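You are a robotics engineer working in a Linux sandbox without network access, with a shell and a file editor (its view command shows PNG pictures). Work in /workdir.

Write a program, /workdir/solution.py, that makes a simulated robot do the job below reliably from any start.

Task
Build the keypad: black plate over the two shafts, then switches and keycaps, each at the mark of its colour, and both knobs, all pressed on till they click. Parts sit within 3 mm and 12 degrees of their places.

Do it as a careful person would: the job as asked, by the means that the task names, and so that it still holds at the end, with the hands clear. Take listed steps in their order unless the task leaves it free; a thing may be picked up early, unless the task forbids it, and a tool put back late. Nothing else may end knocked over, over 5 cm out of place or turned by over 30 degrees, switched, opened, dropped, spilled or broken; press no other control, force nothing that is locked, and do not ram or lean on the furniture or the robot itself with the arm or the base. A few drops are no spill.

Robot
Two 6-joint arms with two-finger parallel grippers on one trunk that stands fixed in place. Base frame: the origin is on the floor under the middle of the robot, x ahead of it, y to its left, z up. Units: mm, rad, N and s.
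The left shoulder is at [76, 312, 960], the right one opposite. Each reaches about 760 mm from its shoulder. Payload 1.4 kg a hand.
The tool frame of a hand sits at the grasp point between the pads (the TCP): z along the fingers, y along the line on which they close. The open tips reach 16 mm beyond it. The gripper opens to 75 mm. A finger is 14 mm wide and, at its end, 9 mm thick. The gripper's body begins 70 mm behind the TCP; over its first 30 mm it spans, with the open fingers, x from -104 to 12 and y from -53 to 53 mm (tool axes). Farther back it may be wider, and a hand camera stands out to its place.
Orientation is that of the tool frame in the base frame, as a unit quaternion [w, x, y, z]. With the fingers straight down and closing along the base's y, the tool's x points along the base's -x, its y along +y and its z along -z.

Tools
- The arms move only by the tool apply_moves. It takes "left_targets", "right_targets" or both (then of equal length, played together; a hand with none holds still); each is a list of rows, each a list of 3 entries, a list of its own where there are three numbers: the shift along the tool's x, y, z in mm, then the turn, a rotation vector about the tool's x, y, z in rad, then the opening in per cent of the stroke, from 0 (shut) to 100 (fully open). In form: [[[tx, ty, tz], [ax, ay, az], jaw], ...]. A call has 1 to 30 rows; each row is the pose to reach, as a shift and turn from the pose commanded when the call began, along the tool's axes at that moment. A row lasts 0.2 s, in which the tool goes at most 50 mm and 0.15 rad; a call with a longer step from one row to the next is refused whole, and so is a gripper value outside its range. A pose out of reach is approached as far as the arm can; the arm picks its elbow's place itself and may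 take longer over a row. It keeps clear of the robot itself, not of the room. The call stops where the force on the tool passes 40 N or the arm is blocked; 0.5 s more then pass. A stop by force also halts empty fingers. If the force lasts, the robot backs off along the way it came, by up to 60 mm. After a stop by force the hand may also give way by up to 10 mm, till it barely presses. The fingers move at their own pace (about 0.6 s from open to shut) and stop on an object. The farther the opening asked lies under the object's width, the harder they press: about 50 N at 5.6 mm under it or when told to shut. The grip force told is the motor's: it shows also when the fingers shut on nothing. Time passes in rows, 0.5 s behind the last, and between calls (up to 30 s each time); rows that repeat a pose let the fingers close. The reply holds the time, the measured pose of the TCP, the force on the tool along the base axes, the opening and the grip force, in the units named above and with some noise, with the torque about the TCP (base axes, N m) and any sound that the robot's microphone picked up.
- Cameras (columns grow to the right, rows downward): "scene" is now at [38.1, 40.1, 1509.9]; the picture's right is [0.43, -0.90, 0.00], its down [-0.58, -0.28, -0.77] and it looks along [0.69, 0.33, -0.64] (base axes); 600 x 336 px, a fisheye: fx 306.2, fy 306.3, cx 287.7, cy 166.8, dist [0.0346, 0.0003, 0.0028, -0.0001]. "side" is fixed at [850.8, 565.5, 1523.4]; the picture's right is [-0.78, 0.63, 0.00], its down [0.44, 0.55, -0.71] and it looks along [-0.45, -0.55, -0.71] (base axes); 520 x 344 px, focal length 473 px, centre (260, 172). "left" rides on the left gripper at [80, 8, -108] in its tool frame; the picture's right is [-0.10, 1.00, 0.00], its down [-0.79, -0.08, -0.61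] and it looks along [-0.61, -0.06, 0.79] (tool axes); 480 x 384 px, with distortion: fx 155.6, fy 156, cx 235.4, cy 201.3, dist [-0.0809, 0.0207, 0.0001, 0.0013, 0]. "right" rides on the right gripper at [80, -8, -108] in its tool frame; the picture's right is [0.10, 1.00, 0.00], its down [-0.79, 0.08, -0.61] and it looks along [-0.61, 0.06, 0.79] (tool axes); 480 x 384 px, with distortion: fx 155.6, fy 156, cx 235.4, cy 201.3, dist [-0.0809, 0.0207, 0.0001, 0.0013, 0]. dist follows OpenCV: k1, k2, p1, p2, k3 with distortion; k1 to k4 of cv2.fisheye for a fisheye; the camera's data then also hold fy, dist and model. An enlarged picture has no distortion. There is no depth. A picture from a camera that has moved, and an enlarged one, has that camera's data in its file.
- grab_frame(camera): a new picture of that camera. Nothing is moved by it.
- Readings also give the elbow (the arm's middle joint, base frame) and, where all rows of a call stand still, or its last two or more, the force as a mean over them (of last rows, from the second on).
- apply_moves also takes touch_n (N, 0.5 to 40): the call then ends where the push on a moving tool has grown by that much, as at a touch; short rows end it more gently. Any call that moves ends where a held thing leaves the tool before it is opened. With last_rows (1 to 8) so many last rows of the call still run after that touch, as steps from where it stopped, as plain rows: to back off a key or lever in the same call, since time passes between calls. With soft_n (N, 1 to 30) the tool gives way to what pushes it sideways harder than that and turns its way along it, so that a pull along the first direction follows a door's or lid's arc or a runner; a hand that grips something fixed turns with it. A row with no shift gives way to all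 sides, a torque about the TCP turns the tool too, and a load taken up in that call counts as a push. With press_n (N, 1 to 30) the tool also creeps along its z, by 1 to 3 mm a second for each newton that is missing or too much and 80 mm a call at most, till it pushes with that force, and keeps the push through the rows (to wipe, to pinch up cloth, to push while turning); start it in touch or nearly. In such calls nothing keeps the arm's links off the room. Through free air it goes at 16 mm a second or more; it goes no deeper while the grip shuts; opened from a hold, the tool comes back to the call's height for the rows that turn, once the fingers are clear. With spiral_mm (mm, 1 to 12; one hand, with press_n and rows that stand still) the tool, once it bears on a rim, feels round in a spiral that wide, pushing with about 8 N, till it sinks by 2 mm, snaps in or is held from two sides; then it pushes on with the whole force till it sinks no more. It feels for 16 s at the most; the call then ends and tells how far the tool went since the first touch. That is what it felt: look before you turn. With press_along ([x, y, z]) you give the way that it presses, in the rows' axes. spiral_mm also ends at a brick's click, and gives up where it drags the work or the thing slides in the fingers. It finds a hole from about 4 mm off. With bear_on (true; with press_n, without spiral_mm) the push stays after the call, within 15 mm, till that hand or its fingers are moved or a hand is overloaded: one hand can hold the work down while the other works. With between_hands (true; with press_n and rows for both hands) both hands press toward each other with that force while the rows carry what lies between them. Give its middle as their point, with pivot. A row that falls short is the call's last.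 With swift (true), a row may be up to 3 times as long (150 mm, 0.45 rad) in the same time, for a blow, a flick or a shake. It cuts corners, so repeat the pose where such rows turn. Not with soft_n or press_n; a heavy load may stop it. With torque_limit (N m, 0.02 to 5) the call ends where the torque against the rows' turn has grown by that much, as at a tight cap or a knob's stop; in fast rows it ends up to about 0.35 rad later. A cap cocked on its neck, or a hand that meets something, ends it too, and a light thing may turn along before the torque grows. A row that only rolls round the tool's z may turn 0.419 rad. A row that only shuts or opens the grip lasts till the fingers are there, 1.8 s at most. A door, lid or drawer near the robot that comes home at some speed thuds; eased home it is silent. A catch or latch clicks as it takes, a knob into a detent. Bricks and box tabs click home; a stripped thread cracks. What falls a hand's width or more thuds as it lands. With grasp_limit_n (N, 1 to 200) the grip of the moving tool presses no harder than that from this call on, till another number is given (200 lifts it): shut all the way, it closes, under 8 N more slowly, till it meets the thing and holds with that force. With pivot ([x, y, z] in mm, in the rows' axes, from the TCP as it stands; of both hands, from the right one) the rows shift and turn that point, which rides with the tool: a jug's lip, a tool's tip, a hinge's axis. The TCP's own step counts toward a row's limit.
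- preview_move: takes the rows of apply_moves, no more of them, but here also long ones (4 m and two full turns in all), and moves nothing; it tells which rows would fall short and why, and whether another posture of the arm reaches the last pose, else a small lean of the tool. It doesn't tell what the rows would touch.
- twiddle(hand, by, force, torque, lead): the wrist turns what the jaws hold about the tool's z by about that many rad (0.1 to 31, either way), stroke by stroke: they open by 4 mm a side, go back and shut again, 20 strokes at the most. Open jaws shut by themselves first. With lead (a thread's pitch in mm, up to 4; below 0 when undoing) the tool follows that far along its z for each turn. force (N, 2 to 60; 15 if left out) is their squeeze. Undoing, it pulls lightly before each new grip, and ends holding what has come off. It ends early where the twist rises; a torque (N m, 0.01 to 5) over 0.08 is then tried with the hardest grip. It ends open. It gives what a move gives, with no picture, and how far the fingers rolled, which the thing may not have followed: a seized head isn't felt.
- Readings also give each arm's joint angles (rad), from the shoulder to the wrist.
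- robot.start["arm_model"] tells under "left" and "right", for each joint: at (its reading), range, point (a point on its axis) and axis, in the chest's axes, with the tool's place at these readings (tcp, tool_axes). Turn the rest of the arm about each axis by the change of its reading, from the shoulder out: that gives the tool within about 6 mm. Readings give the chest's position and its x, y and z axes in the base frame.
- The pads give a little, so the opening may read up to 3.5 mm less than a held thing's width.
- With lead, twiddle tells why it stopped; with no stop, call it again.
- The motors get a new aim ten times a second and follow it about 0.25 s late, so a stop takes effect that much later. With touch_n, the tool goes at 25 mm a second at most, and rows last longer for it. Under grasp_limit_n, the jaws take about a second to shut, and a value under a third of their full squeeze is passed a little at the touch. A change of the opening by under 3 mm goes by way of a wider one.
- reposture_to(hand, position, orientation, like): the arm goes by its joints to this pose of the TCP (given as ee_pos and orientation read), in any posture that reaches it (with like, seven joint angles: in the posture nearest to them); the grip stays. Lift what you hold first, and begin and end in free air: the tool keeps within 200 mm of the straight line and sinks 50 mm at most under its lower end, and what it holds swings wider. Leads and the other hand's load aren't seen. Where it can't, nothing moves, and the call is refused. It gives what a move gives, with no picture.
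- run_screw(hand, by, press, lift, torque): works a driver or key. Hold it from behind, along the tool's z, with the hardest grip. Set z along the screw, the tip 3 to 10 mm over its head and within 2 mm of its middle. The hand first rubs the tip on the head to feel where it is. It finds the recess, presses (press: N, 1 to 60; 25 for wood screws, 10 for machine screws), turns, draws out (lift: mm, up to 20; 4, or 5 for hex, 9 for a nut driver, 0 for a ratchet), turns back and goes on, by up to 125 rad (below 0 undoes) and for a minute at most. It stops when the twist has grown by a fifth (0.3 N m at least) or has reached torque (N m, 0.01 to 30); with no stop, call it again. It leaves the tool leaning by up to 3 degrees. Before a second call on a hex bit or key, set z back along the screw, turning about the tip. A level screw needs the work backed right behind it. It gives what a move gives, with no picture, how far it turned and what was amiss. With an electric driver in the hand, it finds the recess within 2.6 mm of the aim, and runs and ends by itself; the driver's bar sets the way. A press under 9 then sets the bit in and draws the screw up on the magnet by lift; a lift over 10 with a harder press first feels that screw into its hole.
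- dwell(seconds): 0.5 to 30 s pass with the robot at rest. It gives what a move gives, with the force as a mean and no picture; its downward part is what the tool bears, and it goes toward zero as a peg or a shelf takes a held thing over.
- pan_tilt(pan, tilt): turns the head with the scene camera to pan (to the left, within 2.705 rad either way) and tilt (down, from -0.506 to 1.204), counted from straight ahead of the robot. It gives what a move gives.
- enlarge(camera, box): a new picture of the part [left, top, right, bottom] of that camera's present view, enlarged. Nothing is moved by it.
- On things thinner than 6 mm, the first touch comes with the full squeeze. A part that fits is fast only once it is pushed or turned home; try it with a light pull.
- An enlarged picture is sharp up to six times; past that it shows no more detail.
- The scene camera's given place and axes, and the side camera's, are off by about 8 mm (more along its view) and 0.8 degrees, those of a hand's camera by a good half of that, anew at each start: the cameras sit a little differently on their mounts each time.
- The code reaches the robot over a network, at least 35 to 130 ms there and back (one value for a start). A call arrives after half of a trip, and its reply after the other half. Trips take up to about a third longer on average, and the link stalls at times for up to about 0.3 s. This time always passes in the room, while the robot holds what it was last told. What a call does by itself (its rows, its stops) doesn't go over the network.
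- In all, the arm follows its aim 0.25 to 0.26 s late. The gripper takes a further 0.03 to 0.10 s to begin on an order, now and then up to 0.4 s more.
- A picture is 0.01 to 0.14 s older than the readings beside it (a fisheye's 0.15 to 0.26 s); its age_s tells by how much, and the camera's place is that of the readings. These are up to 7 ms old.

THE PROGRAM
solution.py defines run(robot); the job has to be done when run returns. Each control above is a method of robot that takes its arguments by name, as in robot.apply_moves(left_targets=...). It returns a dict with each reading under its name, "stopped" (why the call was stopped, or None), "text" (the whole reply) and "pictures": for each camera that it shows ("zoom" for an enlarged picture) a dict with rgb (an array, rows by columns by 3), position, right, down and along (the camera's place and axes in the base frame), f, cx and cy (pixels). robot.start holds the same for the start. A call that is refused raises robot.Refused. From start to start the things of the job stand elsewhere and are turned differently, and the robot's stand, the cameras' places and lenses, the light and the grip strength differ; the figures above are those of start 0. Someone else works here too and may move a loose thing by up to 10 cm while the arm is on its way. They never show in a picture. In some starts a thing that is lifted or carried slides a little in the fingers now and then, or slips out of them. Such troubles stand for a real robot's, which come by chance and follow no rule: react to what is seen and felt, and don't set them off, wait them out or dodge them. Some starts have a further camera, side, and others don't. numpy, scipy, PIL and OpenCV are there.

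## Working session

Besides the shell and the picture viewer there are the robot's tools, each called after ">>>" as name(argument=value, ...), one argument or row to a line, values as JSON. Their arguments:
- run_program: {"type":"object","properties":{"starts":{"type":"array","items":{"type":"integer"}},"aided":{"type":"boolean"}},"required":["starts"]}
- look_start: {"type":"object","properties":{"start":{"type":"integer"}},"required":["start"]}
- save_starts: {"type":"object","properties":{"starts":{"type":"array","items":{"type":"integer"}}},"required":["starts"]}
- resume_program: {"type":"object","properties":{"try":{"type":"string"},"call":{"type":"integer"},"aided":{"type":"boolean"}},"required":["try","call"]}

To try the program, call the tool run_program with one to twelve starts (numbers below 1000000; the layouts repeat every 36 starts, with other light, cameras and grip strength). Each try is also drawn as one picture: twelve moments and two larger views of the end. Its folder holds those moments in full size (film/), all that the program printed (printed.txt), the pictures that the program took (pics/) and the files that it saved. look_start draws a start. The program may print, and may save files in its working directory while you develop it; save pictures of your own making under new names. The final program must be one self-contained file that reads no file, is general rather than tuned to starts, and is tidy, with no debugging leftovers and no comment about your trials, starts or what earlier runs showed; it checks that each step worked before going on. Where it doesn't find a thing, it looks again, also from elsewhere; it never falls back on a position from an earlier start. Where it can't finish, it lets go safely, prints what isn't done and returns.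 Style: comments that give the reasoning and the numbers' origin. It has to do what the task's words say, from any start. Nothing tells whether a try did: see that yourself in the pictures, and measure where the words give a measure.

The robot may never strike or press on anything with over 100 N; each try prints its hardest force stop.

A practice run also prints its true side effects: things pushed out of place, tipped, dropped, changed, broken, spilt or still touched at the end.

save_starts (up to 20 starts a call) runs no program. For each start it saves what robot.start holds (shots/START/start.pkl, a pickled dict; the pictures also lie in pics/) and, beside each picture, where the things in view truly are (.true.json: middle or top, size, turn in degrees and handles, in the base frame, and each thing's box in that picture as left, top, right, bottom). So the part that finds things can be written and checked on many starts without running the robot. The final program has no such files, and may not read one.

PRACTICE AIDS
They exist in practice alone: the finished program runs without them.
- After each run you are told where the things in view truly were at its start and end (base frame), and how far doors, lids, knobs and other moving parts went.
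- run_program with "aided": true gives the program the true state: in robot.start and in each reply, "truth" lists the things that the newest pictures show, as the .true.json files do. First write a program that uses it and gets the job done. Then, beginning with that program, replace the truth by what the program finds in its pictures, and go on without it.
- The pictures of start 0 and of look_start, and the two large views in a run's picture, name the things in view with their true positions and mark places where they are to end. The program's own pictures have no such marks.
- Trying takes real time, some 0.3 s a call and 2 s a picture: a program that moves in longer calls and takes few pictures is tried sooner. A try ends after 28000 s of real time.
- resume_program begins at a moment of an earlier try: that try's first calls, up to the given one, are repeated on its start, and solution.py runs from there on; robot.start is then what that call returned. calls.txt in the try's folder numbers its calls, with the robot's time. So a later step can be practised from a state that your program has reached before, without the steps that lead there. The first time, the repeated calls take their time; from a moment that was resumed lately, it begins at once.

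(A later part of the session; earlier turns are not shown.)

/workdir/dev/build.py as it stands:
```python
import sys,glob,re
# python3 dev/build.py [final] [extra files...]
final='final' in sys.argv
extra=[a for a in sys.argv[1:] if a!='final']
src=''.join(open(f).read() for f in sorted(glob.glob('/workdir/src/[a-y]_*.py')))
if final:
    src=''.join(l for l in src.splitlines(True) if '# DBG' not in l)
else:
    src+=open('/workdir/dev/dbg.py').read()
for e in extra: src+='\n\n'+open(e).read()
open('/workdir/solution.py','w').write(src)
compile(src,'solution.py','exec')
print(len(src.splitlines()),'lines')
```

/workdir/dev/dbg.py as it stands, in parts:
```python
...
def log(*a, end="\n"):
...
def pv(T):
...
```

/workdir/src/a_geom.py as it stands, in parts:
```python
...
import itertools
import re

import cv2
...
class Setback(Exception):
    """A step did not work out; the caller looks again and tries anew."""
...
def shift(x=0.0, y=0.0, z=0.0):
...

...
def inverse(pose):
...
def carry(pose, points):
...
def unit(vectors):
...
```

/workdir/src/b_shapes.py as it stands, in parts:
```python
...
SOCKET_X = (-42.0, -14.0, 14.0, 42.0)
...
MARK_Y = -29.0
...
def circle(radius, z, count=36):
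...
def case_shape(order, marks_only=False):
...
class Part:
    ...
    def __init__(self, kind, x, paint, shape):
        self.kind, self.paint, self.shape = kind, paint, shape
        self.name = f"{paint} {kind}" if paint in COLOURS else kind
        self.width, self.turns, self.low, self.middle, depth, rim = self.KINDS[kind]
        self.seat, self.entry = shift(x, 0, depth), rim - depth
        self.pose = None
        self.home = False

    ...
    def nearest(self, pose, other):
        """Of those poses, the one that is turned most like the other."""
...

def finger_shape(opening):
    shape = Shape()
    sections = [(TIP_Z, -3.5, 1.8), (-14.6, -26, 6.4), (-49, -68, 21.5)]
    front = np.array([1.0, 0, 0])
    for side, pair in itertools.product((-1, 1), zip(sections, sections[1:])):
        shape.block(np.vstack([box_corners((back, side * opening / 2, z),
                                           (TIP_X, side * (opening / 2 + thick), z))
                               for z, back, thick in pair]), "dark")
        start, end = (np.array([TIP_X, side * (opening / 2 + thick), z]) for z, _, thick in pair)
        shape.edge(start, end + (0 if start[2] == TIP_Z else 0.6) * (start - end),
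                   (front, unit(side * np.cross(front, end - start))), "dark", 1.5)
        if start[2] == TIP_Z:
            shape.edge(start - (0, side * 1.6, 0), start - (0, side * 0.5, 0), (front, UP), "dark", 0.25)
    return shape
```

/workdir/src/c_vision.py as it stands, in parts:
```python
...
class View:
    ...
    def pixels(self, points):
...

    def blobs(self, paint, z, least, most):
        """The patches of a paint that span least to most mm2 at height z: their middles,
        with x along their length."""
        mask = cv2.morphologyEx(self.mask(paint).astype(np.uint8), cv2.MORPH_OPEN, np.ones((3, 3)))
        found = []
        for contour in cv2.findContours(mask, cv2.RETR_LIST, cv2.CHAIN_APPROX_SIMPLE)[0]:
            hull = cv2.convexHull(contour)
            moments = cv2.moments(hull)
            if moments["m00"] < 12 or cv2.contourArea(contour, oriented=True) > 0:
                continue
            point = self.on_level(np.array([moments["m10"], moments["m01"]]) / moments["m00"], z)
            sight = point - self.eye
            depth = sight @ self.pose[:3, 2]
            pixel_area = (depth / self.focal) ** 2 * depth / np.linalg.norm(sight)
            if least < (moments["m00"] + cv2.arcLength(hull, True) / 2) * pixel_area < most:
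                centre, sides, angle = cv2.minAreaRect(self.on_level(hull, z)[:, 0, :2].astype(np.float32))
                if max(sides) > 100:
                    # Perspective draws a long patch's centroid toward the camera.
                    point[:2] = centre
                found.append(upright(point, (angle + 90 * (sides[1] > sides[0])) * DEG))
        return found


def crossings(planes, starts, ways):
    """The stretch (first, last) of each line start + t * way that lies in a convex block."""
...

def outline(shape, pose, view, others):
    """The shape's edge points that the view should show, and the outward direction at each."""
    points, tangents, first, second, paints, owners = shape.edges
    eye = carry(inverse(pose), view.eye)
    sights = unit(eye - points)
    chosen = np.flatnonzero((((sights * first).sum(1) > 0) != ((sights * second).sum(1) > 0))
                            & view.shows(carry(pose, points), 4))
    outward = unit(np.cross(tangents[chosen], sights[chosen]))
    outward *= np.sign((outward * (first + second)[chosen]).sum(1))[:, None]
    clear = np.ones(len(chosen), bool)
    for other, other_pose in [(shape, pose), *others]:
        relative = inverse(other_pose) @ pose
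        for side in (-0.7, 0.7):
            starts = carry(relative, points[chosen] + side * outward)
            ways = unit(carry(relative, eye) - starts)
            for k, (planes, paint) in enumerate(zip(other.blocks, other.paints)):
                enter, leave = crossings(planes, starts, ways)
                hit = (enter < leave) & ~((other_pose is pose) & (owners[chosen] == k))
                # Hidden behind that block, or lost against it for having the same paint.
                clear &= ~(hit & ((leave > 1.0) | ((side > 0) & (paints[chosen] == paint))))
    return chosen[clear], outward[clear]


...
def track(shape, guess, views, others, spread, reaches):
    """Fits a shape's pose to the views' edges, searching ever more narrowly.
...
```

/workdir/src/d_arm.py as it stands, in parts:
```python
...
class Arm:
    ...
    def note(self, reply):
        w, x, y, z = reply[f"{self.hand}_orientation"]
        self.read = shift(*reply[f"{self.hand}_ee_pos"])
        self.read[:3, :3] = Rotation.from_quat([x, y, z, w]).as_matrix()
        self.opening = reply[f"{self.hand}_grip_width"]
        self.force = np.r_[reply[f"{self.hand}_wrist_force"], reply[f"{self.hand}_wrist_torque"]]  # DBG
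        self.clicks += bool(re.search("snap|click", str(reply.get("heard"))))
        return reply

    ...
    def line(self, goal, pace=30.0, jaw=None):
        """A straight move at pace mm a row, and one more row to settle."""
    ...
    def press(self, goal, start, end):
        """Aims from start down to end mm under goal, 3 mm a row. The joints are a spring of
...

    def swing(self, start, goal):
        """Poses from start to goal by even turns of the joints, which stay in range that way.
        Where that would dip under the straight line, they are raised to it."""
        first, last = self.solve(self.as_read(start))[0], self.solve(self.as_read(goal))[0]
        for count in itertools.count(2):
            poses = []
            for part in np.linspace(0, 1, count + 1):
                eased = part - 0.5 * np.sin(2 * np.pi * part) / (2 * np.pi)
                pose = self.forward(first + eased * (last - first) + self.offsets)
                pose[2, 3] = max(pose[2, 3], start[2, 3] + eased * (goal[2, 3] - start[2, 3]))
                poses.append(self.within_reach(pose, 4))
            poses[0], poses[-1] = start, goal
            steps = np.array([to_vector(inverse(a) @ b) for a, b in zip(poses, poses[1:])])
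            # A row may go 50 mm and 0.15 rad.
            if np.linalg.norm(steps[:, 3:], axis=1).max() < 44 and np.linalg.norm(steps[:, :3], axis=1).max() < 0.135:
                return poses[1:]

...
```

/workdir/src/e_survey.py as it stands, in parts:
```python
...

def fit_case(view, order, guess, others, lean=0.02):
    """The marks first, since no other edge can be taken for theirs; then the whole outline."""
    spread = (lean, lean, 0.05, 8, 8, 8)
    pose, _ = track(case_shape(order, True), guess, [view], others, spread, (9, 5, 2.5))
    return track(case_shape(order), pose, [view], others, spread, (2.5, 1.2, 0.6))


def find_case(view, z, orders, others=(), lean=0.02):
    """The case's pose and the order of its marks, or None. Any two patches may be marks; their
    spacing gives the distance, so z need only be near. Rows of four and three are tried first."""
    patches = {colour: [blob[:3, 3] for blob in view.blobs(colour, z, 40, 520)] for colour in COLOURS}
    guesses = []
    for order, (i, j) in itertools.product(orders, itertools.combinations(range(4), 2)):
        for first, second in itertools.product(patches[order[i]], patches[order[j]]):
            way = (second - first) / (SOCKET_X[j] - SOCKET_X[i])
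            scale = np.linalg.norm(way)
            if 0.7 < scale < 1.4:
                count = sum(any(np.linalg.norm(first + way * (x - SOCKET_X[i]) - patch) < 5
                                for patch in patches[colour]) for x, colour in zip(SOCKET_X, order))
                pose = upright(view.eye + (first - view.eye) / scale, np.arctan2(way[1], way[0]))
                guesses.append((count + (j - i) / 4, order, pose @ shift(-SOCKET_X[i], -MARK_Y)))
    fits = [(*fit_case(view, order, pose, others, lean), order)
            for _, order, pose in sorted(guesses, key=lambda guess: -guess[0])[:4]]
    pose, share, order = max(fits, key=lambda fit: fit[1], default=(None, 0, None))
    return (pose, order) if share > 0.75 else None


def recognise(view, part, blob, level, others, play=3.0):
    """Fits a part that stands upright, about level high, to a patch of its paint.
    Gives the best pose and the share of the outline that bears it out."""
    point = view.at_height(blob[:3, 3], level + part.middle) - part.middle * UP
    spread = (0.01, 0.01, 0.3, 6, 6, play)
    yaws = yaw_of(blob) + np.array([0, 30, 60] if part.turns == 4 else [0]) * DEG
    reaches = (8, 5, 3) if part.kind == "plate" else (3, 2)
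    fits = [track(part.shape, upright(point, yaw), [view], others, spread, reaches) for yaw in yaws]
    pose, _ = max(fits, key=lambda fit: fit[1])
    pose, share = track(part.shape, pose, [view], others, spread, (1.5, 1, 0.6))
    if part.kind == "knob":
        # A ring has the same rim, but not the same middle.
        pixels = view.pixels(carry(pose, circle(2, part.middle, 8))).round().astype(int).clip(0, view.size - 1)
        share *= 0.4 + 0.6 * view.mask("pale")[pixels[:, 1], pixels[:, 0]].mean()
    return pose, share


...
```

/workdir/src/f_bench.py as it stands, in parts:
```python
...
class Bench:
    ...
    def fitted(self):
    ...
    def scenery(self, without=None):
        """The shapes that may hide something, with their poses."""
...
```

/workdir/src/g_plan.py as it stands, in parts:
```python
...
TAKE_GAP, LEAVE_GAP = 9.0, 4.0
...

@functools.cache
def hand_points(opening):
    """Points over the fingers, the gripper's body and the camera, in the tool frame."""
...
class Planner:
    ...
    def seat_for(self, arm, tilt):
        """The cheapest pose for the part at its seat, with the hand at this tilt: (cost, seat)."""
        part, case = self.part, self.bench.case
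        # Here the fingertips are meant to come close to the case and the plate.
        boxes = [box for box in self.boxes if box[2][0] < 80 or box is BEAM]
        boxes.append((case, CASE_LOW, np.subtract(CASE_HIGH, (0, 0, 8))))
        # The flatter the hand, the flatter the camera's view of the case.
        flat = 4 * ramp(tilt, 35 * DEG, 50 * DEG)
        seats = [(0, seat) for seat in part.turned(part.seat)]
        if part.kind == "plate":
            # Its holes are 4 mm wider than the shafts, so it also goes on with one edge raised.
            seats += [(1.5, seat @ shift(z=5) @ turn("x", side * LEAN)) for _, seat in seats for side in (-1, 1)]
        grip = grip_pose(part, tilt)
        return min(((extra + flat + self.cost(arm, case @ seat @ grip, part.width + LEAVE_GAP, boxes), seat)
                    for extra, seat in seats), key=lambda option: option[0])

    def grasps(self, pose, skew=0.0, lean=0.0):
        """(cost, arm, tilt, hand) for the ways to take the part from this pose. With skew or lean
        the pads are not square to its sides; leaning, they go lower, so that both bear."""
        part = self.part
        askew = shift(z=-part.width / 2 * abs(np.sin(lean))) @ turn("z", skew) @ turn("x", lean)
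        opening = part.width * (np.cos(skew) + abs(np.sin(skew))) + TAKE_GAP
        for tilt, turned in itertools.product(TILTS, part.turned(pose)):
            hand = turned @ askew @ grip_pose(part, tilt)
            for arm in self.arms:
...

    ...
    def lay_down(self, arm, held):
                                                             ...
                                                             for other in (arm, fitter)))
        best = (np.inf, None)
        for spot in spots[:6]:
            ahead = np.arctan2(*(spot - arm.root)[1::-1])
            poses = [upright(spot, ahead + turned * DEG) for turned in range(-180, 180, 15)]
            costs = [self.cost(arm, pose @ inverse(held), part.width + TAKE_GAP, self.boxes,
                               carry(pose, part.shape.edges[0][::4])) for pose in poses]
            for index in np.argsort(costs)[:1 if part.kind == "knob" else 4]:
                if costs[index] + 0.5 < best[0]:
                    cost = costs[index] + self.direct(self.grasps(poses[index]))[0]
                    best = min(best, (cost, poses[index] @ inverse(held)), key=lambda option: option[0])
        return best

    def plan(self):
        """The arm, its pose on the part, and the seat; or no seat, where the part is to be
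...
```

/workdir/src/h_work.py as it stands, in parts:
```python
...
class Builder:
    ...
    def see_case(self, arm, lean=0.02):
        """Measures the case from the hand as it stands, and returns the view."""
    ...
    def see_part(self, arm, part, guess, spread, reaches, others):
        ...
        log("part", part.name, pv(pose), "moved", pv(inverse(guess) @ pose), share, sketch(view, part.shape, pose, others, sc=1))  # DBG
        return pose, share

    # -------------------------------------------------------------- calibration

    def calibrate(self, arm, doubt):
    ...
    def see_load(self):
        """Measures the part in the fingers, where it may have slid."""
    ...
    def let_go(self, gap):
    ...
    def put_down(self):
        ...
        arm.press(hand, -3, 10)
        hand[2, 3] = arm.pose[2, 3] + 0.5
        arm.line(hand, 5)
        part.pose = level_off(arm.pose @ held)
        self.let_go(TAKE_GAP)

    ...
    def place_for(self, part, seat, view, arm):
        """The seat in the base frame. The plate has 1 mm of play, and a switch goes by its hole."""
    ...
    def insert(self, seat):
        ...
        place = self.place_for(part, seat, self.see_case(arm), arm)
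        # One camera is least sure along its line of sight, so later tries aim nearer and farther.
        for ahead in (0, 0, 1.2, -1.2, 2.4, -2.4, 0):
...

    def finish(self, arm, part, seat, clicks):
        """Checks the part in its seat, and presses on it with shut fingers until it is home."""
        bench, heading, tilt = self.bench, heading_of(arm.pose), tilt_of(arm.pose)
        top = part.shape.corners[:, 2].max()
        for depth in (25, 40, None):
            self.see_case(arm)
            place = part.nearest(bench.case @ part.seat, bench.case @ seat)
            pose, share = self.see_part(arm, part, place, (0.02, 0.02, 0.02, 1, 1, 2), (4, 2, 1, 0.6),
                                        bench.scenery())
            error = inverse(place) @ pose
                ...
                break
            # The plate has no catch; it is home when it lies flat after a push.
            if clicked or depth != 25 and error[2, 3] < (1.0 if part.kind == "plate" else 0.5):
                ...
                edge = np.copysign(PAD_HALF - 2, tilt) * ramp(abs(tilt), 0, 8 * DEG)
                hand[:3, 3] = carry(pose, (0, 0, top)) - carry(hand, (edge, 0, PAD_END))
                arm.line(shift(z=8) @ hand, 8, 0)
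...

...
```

View /tmp/a.png

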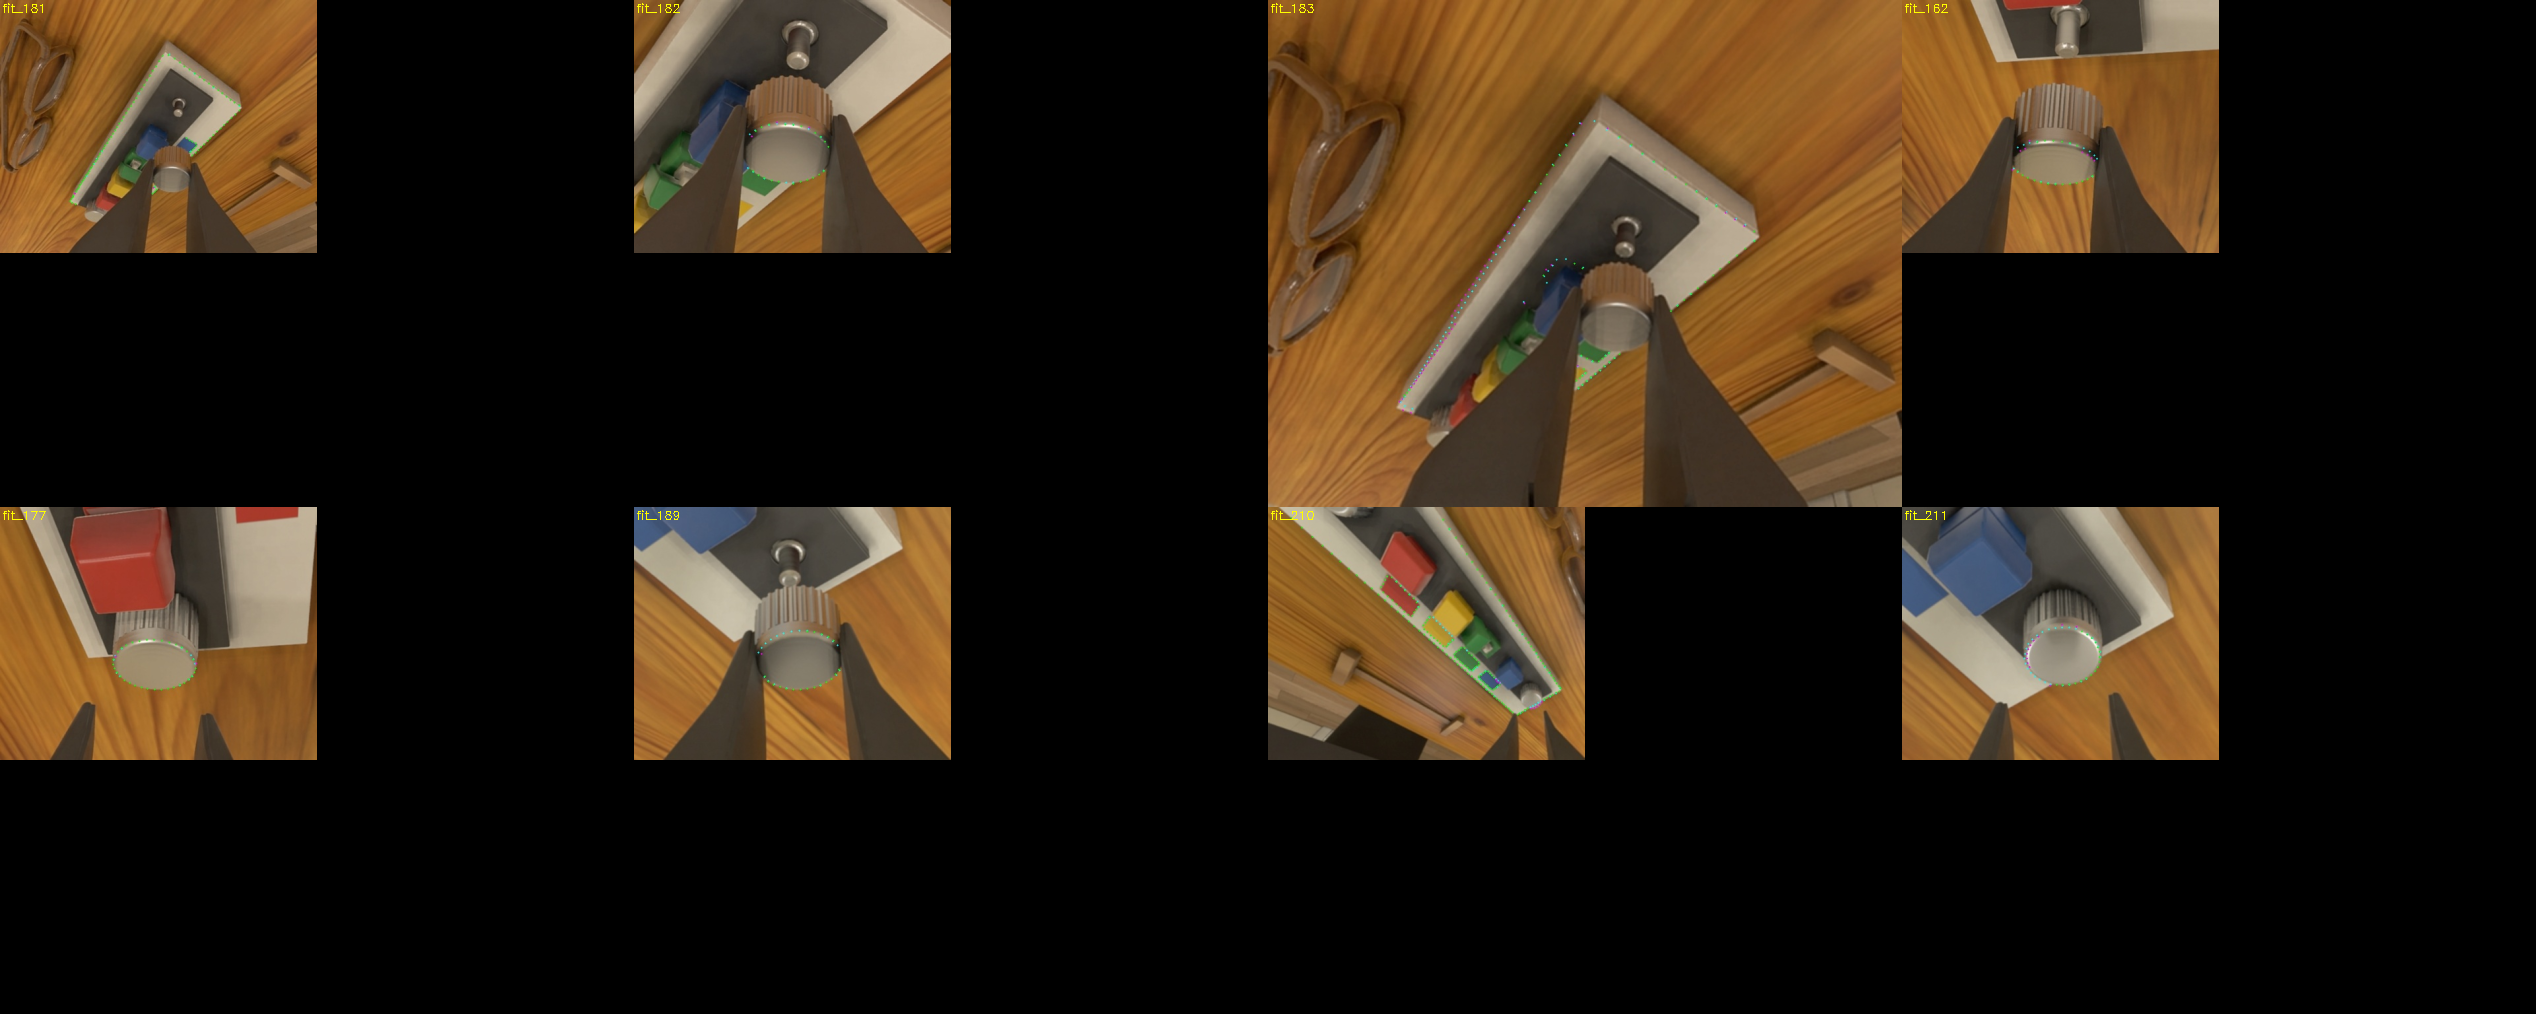

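```bash
cd /workdir && cat > dev/ed.py <<'E'
def sub(f,a,b,n=1):
    f='/workdir/src/'+[x for x in __import__('os').listdir('/workdir/src') if x.startswith(f)][0] if len(f)==1 else f
    s=open(f).read(); assert s.count(a)>=1,(f,a); assert n==0 or s.count(a)==1,('many',f,a)
    open(f,'w').write(s.replace(a,b))
def between(f,a,b,new):
    "replace from the start of a up to (not including) b"
    f='/workdir/src/'+[x for x in __import__('os').listdir('/workdir/src') if x.startswith(f)][0]
    s=open(f).read(); i=s.index(a); j=s.index(b,i+1) if b else len(s)
    open(f,'w').write(s[:i]+new+s[j:])
E
python3 - <<'E'
exec(open('dev/ed.py').read())
sub('d','''        self.clicks += bool(re.search("snap|click", str(reply.get("heard"))))
''','''        # A part snaps as it catches, and pops if it is pulled off again.
        heard = str(reply.get("heard"))
        self.clicks += ("snap" in heard or "click" in heard) - ("pop" in heard)
''')
sub('a','import re\n','')
sub('d','''    def swing(self, start, goal):''','''    def ease(self):
        """Takes the push back without moving: a sideways pull of a few N levers a keycap off."""
        self.line(shift(z=-1) @ self.pose, 6)

    def swing(self, start, goal):''')
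sub('b','''def finger_shape(opening):''','''@functools.cache
def finger_shape(opening):''')
sub('c','''def outline(shape, pose, view, others):''','''def in_sight(points, eye, others):
    """Which of the points none of the other shapes hides."""
    clear = np.ones(len(points), bool)
    for shape, pose in others:
        starts = carry(inverse(pose), points)
        ways = unit(carry(inverse(pose), eye) - starts)
        for planes in shape.blocks:
            enter, leave = crossings(planes, starts, ways)
            clear &= leave < np.maximum(enter, 1.0)
    return clear


def outline(shape, pose, view, others):''')
sub('c','''    def blobs(self, paint, z, least, most):''','''    def painted(self, points, paint):
        """The share of these points at which the picture shows that paint."""
        columns, rows = self.pixels(points).round().astype(int).clip(0, self.size - 1).T
        return self.mask(paint)[rows, columns].mean()

    def blobs(self, paint, z, least, most):''')
between('e','''        pixels = view.pixels(carry(pose, circle(2''','''    return pose, share


def patches''','''        share *= 0.4 + 0.6 * view.painted(carry(pose, circle(2, part.middle, 8)), "pale")
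''')
between('e','def fit_case(','def find_case','''def fit_case(view, order, guess, others, lean=0.02):
    """The marks first, since no other edge can be taken for theirs; then the whole outline.
    Where the hand hides most of the marks, the outline alone does better."""
    spread = (lean, lean, 0.05, 8, 8, 8)
    pose, _ = track(case_shape(order, True), guess, [view], others, spread, (9, 5, 2.5))
    fit = track(case_shape(order), pose, [view], others, spread, (2.5, 1.2, 0.6))
    if fit[1] < 0.97:
        other = track(case_shape(order), guess, [view], others, spread, (4, 2.5, 1.2, 0.6))
        fit = max(fit, other, key=lambda option: option[1])
    return fit


''')
between('g','''        return min(((extra + flat''','''    def grasps(''','''        best = (np.inf, None)
        for extra, seat in seats:
            hand = case @ seat @ grip
            cost = extra + flat + self.cost(arm, hand, part.width + LEAVE_GAP, boxes)
            if cost < best[0]:
                # The case is measured best with its marks in sight.
                others = [(finger_shape(part.width), hand), (part.shape, case @ seat), *self.bench.fitted()]
                marks = carry(case, [(x, MARK_Y, 0) for x in SOCKET_X])
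                cost += 1 - in_sight(marks, (hand @ arm.mount)[:3, 3], others).mean()
                best = min(best, (cost, seat), key=lambda option: option[0])
        return best

''')
between('h','''        # One camera is least sure along''','''    def finish(''','''        bias = np.zeros(2)
        # One camera is least sure along its line of sight, so later tries aim nearer and farther.
        for ahead in (0, 0, 0, 1.2, -1.2, 2.4, -2.4, 0):
            arm.line(shift(z=part.entry + 14) @ place @ inverse(held), 8)
            held = self.see_load()
            offset = shift(bias[0] + ahead, bias[1])
            place = self.place_for(part, seat, self.see_case(arm), arm) @ offset
            for _ in range(3):
                for height in (7, 2.5):
                    arm.line(shift(z=part.entry + height) @ place @ inverse(held), 4)
                    place = self.place_for(part, seat, self.see_case(arm), arm) @ offset
                    miss = inverse(place) @ arm.pose @ held
                    log("  MISS", part.name, pv(shift(z=-part.entry) @ miss))  # DBG
                if np.hypot(*miss[:2, 3]) < 1.3:
                    break
            if np.hypot(*miss[:2, 3]) > 3 or miss[2, 3] > part.entry + 10:
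                continue
            goal = place @ inverse(held)
            # 12 mm make about 4 N: enough to go in, too little to wrench the part if it has missed.
            arm.press(goal, -part.entry, 12)
            if arm.clicks <= clicks:
                view = self.see_case(arm)
                state = inverse(bench.case @ seat) @ arm.pose @ held
                log("  TOUCH", part.name, pv(state))  # DBG
                if part.kind == "knob" and abs(state[2, 3] - part.entry) < 3.5:
                    # It stands on the shaft, whose height is known: that tells the camera's error.
                    sight = carry(inverse(bench.case @ seat), view.eye) - carry(state, (0, 0, part.middle))
                    bias = sight[:2] / sight[2] * (state[2, 3] - part.entry)
                    log("  bias", bias)  # DBG
                if state[2, 3] > part.entry - (3.5 if part.kind == "knob" else 2.5):
                    continue
                if part.kind != "plate":
                    arm.press(goal, 15, 30)
                if part.kind == "keycap" and arm.clicks <= clicks:
                    continue
            self.see_case(arm); log("  ON", part.name, pv(inverse(bench.case @ seat) @ arm.pose @ held), "clicks", arm.clicks - clicks)  # DBG
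            arm.ease()
            self.let_go(LEAVE_GAP)
            return self.finish(arm, part, seat, clicks)
        raise Setback(f"the {part.name} does not go on")

    def see_seated(self, arm, part, seat):
        """How far the part is from its seat, as a pose; None if it is not there at all."""
        bench = self.bench
        view = self.see_case(arm)
        place = part.nearest(bench.case @ part.seat, bench.case @ seat)
        others = [entry for entry in bench.scenery(part) if entry[0] is not part.shape]
        pose, share = self.see_part(arm, part, place, (0.02, 0.02, 0.02, 1, 1, 2), (4, 2, 1, 0.6), others)
        error = inverse(place) @ pose
        # A bare switch has a keycap's colour and nearly its outline, but a white stem.
        covered = part.kind != "keycap" or view.painted(carry(place, circle(3, part.top - 5, 8)), part.paint) > 0.8
        log("  CHECK", part.name, pv(error), share, covered)  # DBG
        return error if share > 0.4 and covered and np.hypot(*error[:2, 3]) < 3 else None

''')
between('h','''        top = part.shape.corners[:, 2].max()''','''            # The plate has no catch''','''        for depth in (25, 40, None):
            error, clicked = self.see_seated(arm, part, seat), arm.clicks > clicks
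            if error is None:
                break
''')
sub('h','carry(pose, (0, 0, top)) - carry','carry(bench.case @ part.seat, (0, 0, part.top + error[2, 3])) - carry')
sub('b','''        self.pose = None
        self.home''','''        self.top = shape.corners[:, 2].max()
        self.pose = None
        self.home''')
sub('h','''        hand[2, 3] = arm.pose[2, 3] + 0.5
        arm.line(hand, 5)
''','''        arm.ease()
''')
E
python3 dev/build.py
```

```text
1518 lines
```

>>> run_program(
  starts=[4,33,34,5,6,7],
  aided=true,
)

```text
start 4: the program ran to its end; ended at 714 s after 534 calls; force stops 0; side effects: none; picture: runs/018_start4/film.png
truly, at the start (base frame, mm): keypad case middle [434.0, 49.0, 778.0], turned -96.0 degrees; black switch plate middle [297.0, 69.0, 774.0], turned -83.0 degrees; red key switch middle [376.0, 185.0, 771.0], turned 116.0 degrees; yellow key switch middle [399.0, 253.0, 771.0], turned -11.0 degrees; green key switch middle [303.0, 224.0, 771.0], turned -61.0 degrees; blue key switch middle [349.0, 250.0, 771.0], turned -86.0 degrees; red keycap middle [271.0, -53.0, 765.0], turned -70.0 degrees; yellow keycap middle [374.0, -86.0, 765.0], turned -99.0 degrees; green keycap middle [345.0, -166.0, 765.0], turned -159.0 degrees; blue keycap middle [519.0, -189.0, 765.0], turned -27.0 degrees; silver knob middle [394.0, -151.0, 768.0], turned -132.0 degrees; silver knob middle [506.0, -89.0, 768.0], turned -124.0 degrees; plate rest middle [297.0, 69.0, 766.0], turned -83.0 degrees; folded glasses middle [528.0, 70.0, 781.0], turned -86.0 degrees; glasses case middle [580.0, 250.0, 780.0], turned -80.0 degrees; power bank middle [615.0, -30.0, 772.0], turned -90.0 degrees
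truly, at the end (base frame, mm): keypad case middle [434.0, 49.0, 778.0], turned -96.0 degrees; black switch plate middle [441.0, 48.0, 782.0], turned -96.0 degrees; red key switch middle [445.0, 90.0, 788.0], turned 83.0 degrees; yellow key switch middle [442.0, 62.0, 788.0], turned 174.0 degrees; green key switch middle [439.0, 35.0, 788.0], turned 174.0 degrees; blue key switch middle [436.0, 7.0, 788.0], turned -97.0 degrees; red keycap middle [445.0, 90.0, 800.0], turned 83.0 degrees; yellow keycap middle [442.0, 62.0, 800.0], turned 174.0 degrees; green keycap middle [439.0, 35.0, 800.0], turned -6.0 degrees; blue keycap middle [436.0, 7.0, 800.0], turned 84.0 degrees; silver knob middle [449.0, 124.0, 793.0], turned -112.0 degrees; silver knob middle [432.0, -27.0, 793.0], turned -116.0 degrees; green stylus middle [485.0, -650.0, 830.0], turned -90.0 degrees; round holder middle [485.0, -650.0, 780.0], turned -90.0 degrees
yellow keycap - the fingers do not get round the yellow keycap
knob - the fingers do not get round the knob
not done: []

start 33: the program ran to its end; ended at 2201 s after 1166 calls; force stops 0; side effects: none; picture: runs/018_start33/film.png
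truly, at the start (base frame, mm): keypad case middle [446.0, -8.0, 778.0], turned -92.0 degrees; black switch plate middle [339.0, -37.0, 774.0], turned -92.0 degrees; red key switch middle [514.0, 151.0, 771.0], turned -110.0 degrees; yellow key switch middle [492.0, 199.0, 771.0], turned -85.0 degrees; green key switch middle [415.0, 125.0, 771.0], turned 51.0 degrees; blue key switch middle [315.0, 87.0, 771.0], turned -39.0 degrees; red keycap middle [322.0, -224.0, 765.0], turned -10.0 degrees; yellow keycap middle [412.0, -180.0, 765.0], turned -57.0 degrees; green keycap middle [314.0, -169.0, 765.0], turned -4.0 degrees; blue keycap middle [356.0, -300.0, 765.0], turned 151.0 degrees; silver knob middle [538.0, -153.0, 768.0], turned 161.0 degrees; silver knob middle [444.0, -230.0, 768.0], turned -62.0 degrees; plate rest middle [339.0, -37.0, 766.0], turned -92.0 degrees; folded glasses middle [578.0, 20.0, 781.0], turned -86.0 degrees; green stylus middle [535.0, -700.0, 830.0], turned -90.0 degrees; round holder middle [535.0, -700.0, 780.0], turned -90.0 degrees
truly, at the end (base frame, mm): keypad case middle [447.0, -8.0, 778.0], turned -92.0 degrees; black switch plate middle [456.0, -10.0, 787.0], turned -92.0 degrees; red key switch middle [333.0, 110.0, 771.0], turned -122.0 degrees; yellow key switch middle [382.0, 159.0, 771.0], turned -22.0 degrees; green key switch middle [315.0, -39.0, 771.0], turned 133.0 degrees; blue key switch middle [383.0, -228.0, 771.0], turned 101.0 degrees; red keycap middle [443.0, 195.0, 765.0], turned 166.0 degrees; yellow keycap middle [314.0, 68.0, 765.0], turned 140.0 degrees; green keycap middle [352.0, -150.0, 765.0], turned 114.0 degrees; blue keycap middle [384.0, -292.0, 765.0], turned 91.0 degrees; silver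 knob middle [412.0, -177.0, 768.0], turned 59.0 degrees; silver knob middle [363.0, -25.0, 768.0], turned -38.0 degrees
plate - the case is not where it was
plate - the plate does not sit in its place
plate - the fingers do not get round the plate
red switch - the case is not where it was
yellow switch - the case is not where it was
green switch - the case is not where it was
blue switch - the case is not where it was
red switch - the case is not where it was
yellow switch - the case is not where it was
green switch - the case is not where it was
blue switch - the case is not where it was
red switch - the case is not where it was
yellow switch - the case is not where it was
green switch - the case is not where it was
blue switch - the case is not where it was
red keycap - the case is not where it was
yellow keycap - the case is not where it was
green keycap - the case is not where it was
blue keycap - the case is not where it was
red keycap - the case is not where it was
yellow keycap - the case is not where it was
green keycap - the case is not where it was
blue keycap - the case is not where it was
red keycap - the case is not where it was
yellow keycap - the case is not where it was
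green keycap - the case is not where it was
blue keycap - the case is not where it was
knob - the case is not where it was
knob - the case is not where it was
knob - the knob does not sit in its place
knob - the case is not where it was
knob - the case is not where it was
knob - the case is not where it was
not done: ['plate', 'red switch', 'yellow switch', 'green switch', 'blue switch', 'red keycap', 'yellow keycap', 'green keycap', 'blue keycap', 'knob', 'knob']

start 34: the program ran to its end; ended at 706 s after 541 calls; force stops 0; side effects: none; picture: runs/018_start34/film.png
truly, at the start (base frame, mm): keypad case middle [382.0, 433.0, 778.0], turned -82.0 degrees; black switch plate middle [221.0, 381.0, 774.0], turned -89.0 degrees; red key switch middle [378.0, 597.0, 771.0], turned -66.0 degrees; yellow key switch middle [289.0, 495.0, 771.0], turned 98.0 degrees; green key switch middle [306.0, 592.0, 771.0], turned -100.0 degrees; blue key switch middle [213.0, 574.0, 771.0], turned -95.0 degrees; red keycap middle [293.0, 245.0, 765.0], turned -121.0 degrees; yellow keycap middle [418.0, 241.0, 765.0], turned -129.0 degrees; green keycap middle [341.0, 221.0, 765.0], turned -58.0 degrees; blue keycap middle [226.0, 125.0, 765.0], turned -71.0 degrees; silver knob middle [372.0, 267.0, 768.0], turned -137.0 degrees; silver knob middle [458.0, 131.0, 768.0], turned -115.0 degrees; plate rest middle [221.0, 381.0, 766.0], turned -89.0 degrees; folded glasses middle [478.0, 420.0, 781.0], turned -86.0 degrees; power bank middle [565.0, 320.0, 772.0], turned -90.0 degrees; glasses case middle [530.0, 600.0, 780.0], turned -80.0 degrees
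truly, at the end (base frame, mm): keypad case middle [382.0, 433.0, 778.0], turned -82.0 degrees; black switch plate middle [389.0, 434.0, 782.0], turned 98.0 degrees; red key switch middle [383.0, 476.0, 788.0], turned -82.0 degrees; yellow key switch middle [387.0, 448.0, 788.0], turned -172.0 degrees; green key switch middle [391.0, 420.0, 788.0], turned 98.0 degrees; blue key switch middle [395.0, 392.0, 788.0], turned -172.0 degrees; red keycap middle [383.0, 476.0, 800.0], turned -82.0 degrees; yellow keycap middle [387.0, 448.0, 800.0], turned -81.0 degrees; green keycap middle [391.0, 420.0, 800.0], turned -173.0 degrees; blue keycap middle [226.0, 125.0, 765.0], turned -71.0 degrees; silver knob middle [379.0, 509.0, 793.0], turned -92.0 degrees; silver knob middle [400.0, 359.0, 793.0], turned -119.0 degrees; plate rest middle [221.0, 381.0, 766.0], turned -89.0 degrees; folded glasses middle [478.0, 420.0, 781.0], turned -86.0 degrees
plate - the plate does not sit in its place
blue keycap - the blue keycap was lost from sight
blue keycap - the fingers do not get round the blue keycap
blue keycap - the fingers do not get round the blue keycap
knob - the fingers do not get round the knob
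knob - the fingers do not get round the knob
not done: ['blue keycap']

start 5: the program ran to its end; ended at 1601 s after 1180 calls; force stops 0; side effects: none; picture: runs/018_start5/film.png
truly, at the start (base frame, mm): keypad case middle [496.0, -26.0, 778.0], turned -134.0 degrees; black switch plate middle [378.0, 35.0, 774.0], turned -127.0 degrees; red key switch middle [513.0, 118.0, 771.0], turned -2.0 degrees; yellow key switch middle [585.0, 118.0, 771.0], turned 38.0 degrees; green key switch middle [446.0, 138.0, 771.0], turned 164.0 degrees; blue key switch middle [527.0, 165.0, 771.0], turned -155.0 degrees; red keycap middle [303.0, -112.0, 765.0], turned -51.0 degrees; yellow keycap middle [359.0, -79.0, 765.0], turned 120.0 degrees; green keycap middle [267.0, -181.0, 765.0], turned -112.0 degrees; blue keycap middle [370.0, -148.0, 765.0], turned 154.0 degrees; silver knob middle [397.0, -110.0, 768.0], turned -141.0 degrees; silver knob middle [419.0, -241.0, 768.0], turned -60.0 degrees; plate rest middle [378.0, 35.0, 766.0], turned -127.0 degrees; folded glasses middle [564.0, -112.0, 781.0], turned -131.0 degrees; power bank middle [555.0, -244.0, 772.0], turned -135.0 degrees; charging cord middle [500.0, -381.0, 762.0]
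truly, at the end (base frame, mm): keypad case middle [380.0, 40.0, 780.0], turned 136.0 degrees; black switch plate middle [375.0, 35.0, 784.0], turned 136.0 degrees; red key switch middle [405.0, 5.0, 791.0], turned -45.0 degrees; yellow key switch middle [385.0, 25.0, 790.0], turned -45.0 degrees; green key switch middle [365.0, 44.0, 790.0], turned 136.0 degrees; blue key switch middle [344.0, 64.0, 789.0], turned 136.0 degrees; red keycap middle [405.0, 6.0, 803.0], turned 135.0 degrees; yellow keycap middle [385.0, 25.0, 802.0], turned -43.0 degrees; green keycap middle [364.0, 44.0, 802.0], turned 137.0 degrees; blue keycap middle [344.0, 64.0, 801.0], turned -43.0 degrees; silver knob middle [429.0, -18.0, 796.0], turned -173.0 degrees; silver knob middle [320.0, 87.0, 794.0], turned -53.0 degrees; green stylus middle [25.0, -590.0, 830.0], turned -135.0 degrees; round holder middle [25.0, -590.0, 780.0], turned -135.0 degrees; trackpad middle [233.0, -806.0, 768.0], slid to -0.0 (shut 0.0, open 1.0); left ctrl key middle [360.0, -751.0, 771.0], slid to -0.0 (shut 0.0, open 1.0)
truly, parts that move: trackpad slides from 0 (shut) to 1 (open) mm: -0 at the start, -0 to -0 on the way, -0 at the end; left ctrl key slides from 0 (shut) to 1 (open) mm: -0 at the start, -0 to -0 on the way, -0 at the end; fn key slides from 0 (shut) to 1 (open) mm: -0 at the start, -0 to -0 on the way, -0 at the end; left shift key slides from 0 (shut) to 1 (open) mm: -0 at the start, -0 to -0 on the way, -0 at the end
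plate - the plate does not go on
plate - the case is not where it was
yellow switch - the case is not where it was
yellow switch - the yellow switch is not where it was seen
yellow switch - the yellow switch is nowhere to be seen
red keycap - the red keycap does not go on
red keycap - the red keycap does not go on
knob - the fingers do not get round the knob
knob - the knob sits badly in the fingers
not done: ['yellow switch']

start 6: the program ran to its end; ended at 1073 s after 677 calls; force stops 0; side effects: none; picture: runs/018_start6/film.png
truly, at the start (base frame, mm): keypad case middle [510.0, 69.0, 778.0], turned -82.0 degrees; black switch plate middle [393.0, 59.0, 774.0], turned -107.0 degrees; red key switch middle [566.0, 200.0, 771.0], turned 35.0 degrees; yellow key switch middle [455.0, 225.0, 771.0], turned -38.0 degrees; green key switch middle [403.0, 194.0, 771.0], turned -41.0 degrees; blue key switch middle [366.0, 232.0, 771.0], turned -24.0 degrees; red keycap middle [373.0, -124.0, 765.0], turned -90.0 degrees; yellow keycap middle [363.0, -79.0, 765.0], turned -63.0 degrees; green keycap middle [532.0, -101.0, 765.0], turned -97.0 degrees; blue keycap middle [367.0, -228.0, 765.0], turned 169.0 degrees; silver knob middle [622.0, -122.0, 768.0], turned 2.0 degrees; silver knob middle [639.0, -181.0, 768.0], turned -5.0 degrees; plate rest middle [393.0, 59.0, 766.0], turned -107.0 degrees; folded glasses middle [628.0, 70.0, 781.0], turned -86.0 degrees; glasses case middle [680.0, 250.0, 780.0], turned -80.0 degrees
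truly, at the end (base frame, mm): keypad case middle [511.0, 69.0, 778.0], turned -82.0 degrees; black switch plate middle [518.0, 70.0, 782.0], turned -82.0 degrees; red key switch middle [512.0, 111.0, 788.0], turned 8.0 degrees; yellow key switch middle [516.0, 84.0, 788.0], turned -172.0 degrees; green key switch middle [520.0, 56.0, 788.0], turned -172.0 degrees; blue key switch middle [523.0, 28.0, 788.0], turned -172.0 degrees; red keycap middle [512.0, 111.0, 800.0], turned -172.0 degrees; yellow keycap middle [516.0, 84.0, 800.0], turned 8.0 degrees; green keycap middle [520.0, 56.0, 800.0], turned 97.0 degrees; blue keycap middle [370.0, 62.0, 765.0], turned 141.0 degrees; silver knob middle [507.0, 145.0, 793.0], turned 26.0 degrees; silver knob middle [633.0, 253.0, 771.0], turned 63.0 degrees
red keycap - the fingers do not get round the red keycap
green keycap - the fingers do not get round the green keycap
blue keycap - the blue keycap was lost from sight
green keycap - the fingers do not get round the green keycap
blue keycap - the fingers do not get round the blue keycap
blue keycap - the fingers do not get round the blue keycap
knob - the right arm stopped: stopped in row 3 (right hand): the held thing left the tool; the commanded pose is now the measured one
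knob - the knob was lost from sight
knob - the knob was lost from sight
not done: ['blue keycap', 'knob']

start 7: the program ran to its end; ended at 1075 s after 875 calls; force stops 0; side effects: none; picture: runs/018_start7/film.png
truly, at the start (base frame, mm): keypad case middle [490.0, 48.0, 778.0], turned -86.0 degrees; black switch plate middle [410.0, 50.0, 774.0], turned -90.0 degrees; red key switch middle [418.0, 195.0, 771.0], turned 90.0 degrees; yellow key switch middle [450.0, 243.0, 771.0], turned 48.0 degrees; green key switch middle [356.0, 154.0, 771.0], turned -35.0 degrees; blue key switch middle [408.0, 267.0, 771.0], turned -9.0 degrees; red keycap middle [385.0, -98.0, 765.0], turned 155.0 degrees; yellow keycap middle [362.0, -48.0, 765.0], turned -44.0 degrees; green keycap middle [436.0, -204.0, 765.0], turned -96.0 degrees; blue keycap middle [559.0, -206.0, 765.0], turned -159.0 degrees; silver knob middle [555.0, -104.0, 768.0], turned 15.0 degrees; silver knob middle [669.0, -138.0, 768.0], turned -114.0 degrees; plate rest middle [410.0, 50.0, 766.0], turned -90.0 degrees; folded glasses middle [628.0, 70.0, 781.0], turned -86.0 degrees; glasses case middle [680.0, 250.0, 780.0], turned -80.0 degrees
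truly, at the end (base frame, mm): keypad case middle [490.0, 48.0, 778.0], turned -86.0 degrees; black switch plate middle [497.0, 49.0, 782.0], turned -86.0 degrees; red key switch middle [495.0, 91.0, 788.0], turned 94.0 degrees; yellow key switch middle [496.0, 63.0, 788.0], turned -86.0 degrees; green key switch middle [498.0, 35.0, 788.0], turned -175.0 degrees; blue key switch middle [500.0, 7.0, 788.0], turned -86.0 degrees; red keycap middle [495.0, 91.0, 800.0], turned -177.0 degrees; yellow keycap middle [496.0, 63.0, 800.0], turned -87.0 degrees; green keycap middle [498.0, 35.0, 800.0], turned 4.0 degrees; blue keycap middle [500.0, 7.0, 800.0], turned -87.0 degrees; silver knob middle [493.0, 125.0, 793.0], turned 111.0 degrees; silver knob middle [400.0, -129.0, 768.0], turned 139.0 degrees
plate - the plate does not sit in its place
plate - the plate does not sit in its place
yellow keycap - the fingers do not get round the yellow keycap
knob - the fingers do not get round the knob
knob - the fingers do not get round the knob
knob - the knob sits badly in the fingers
not done: ['knob']
```

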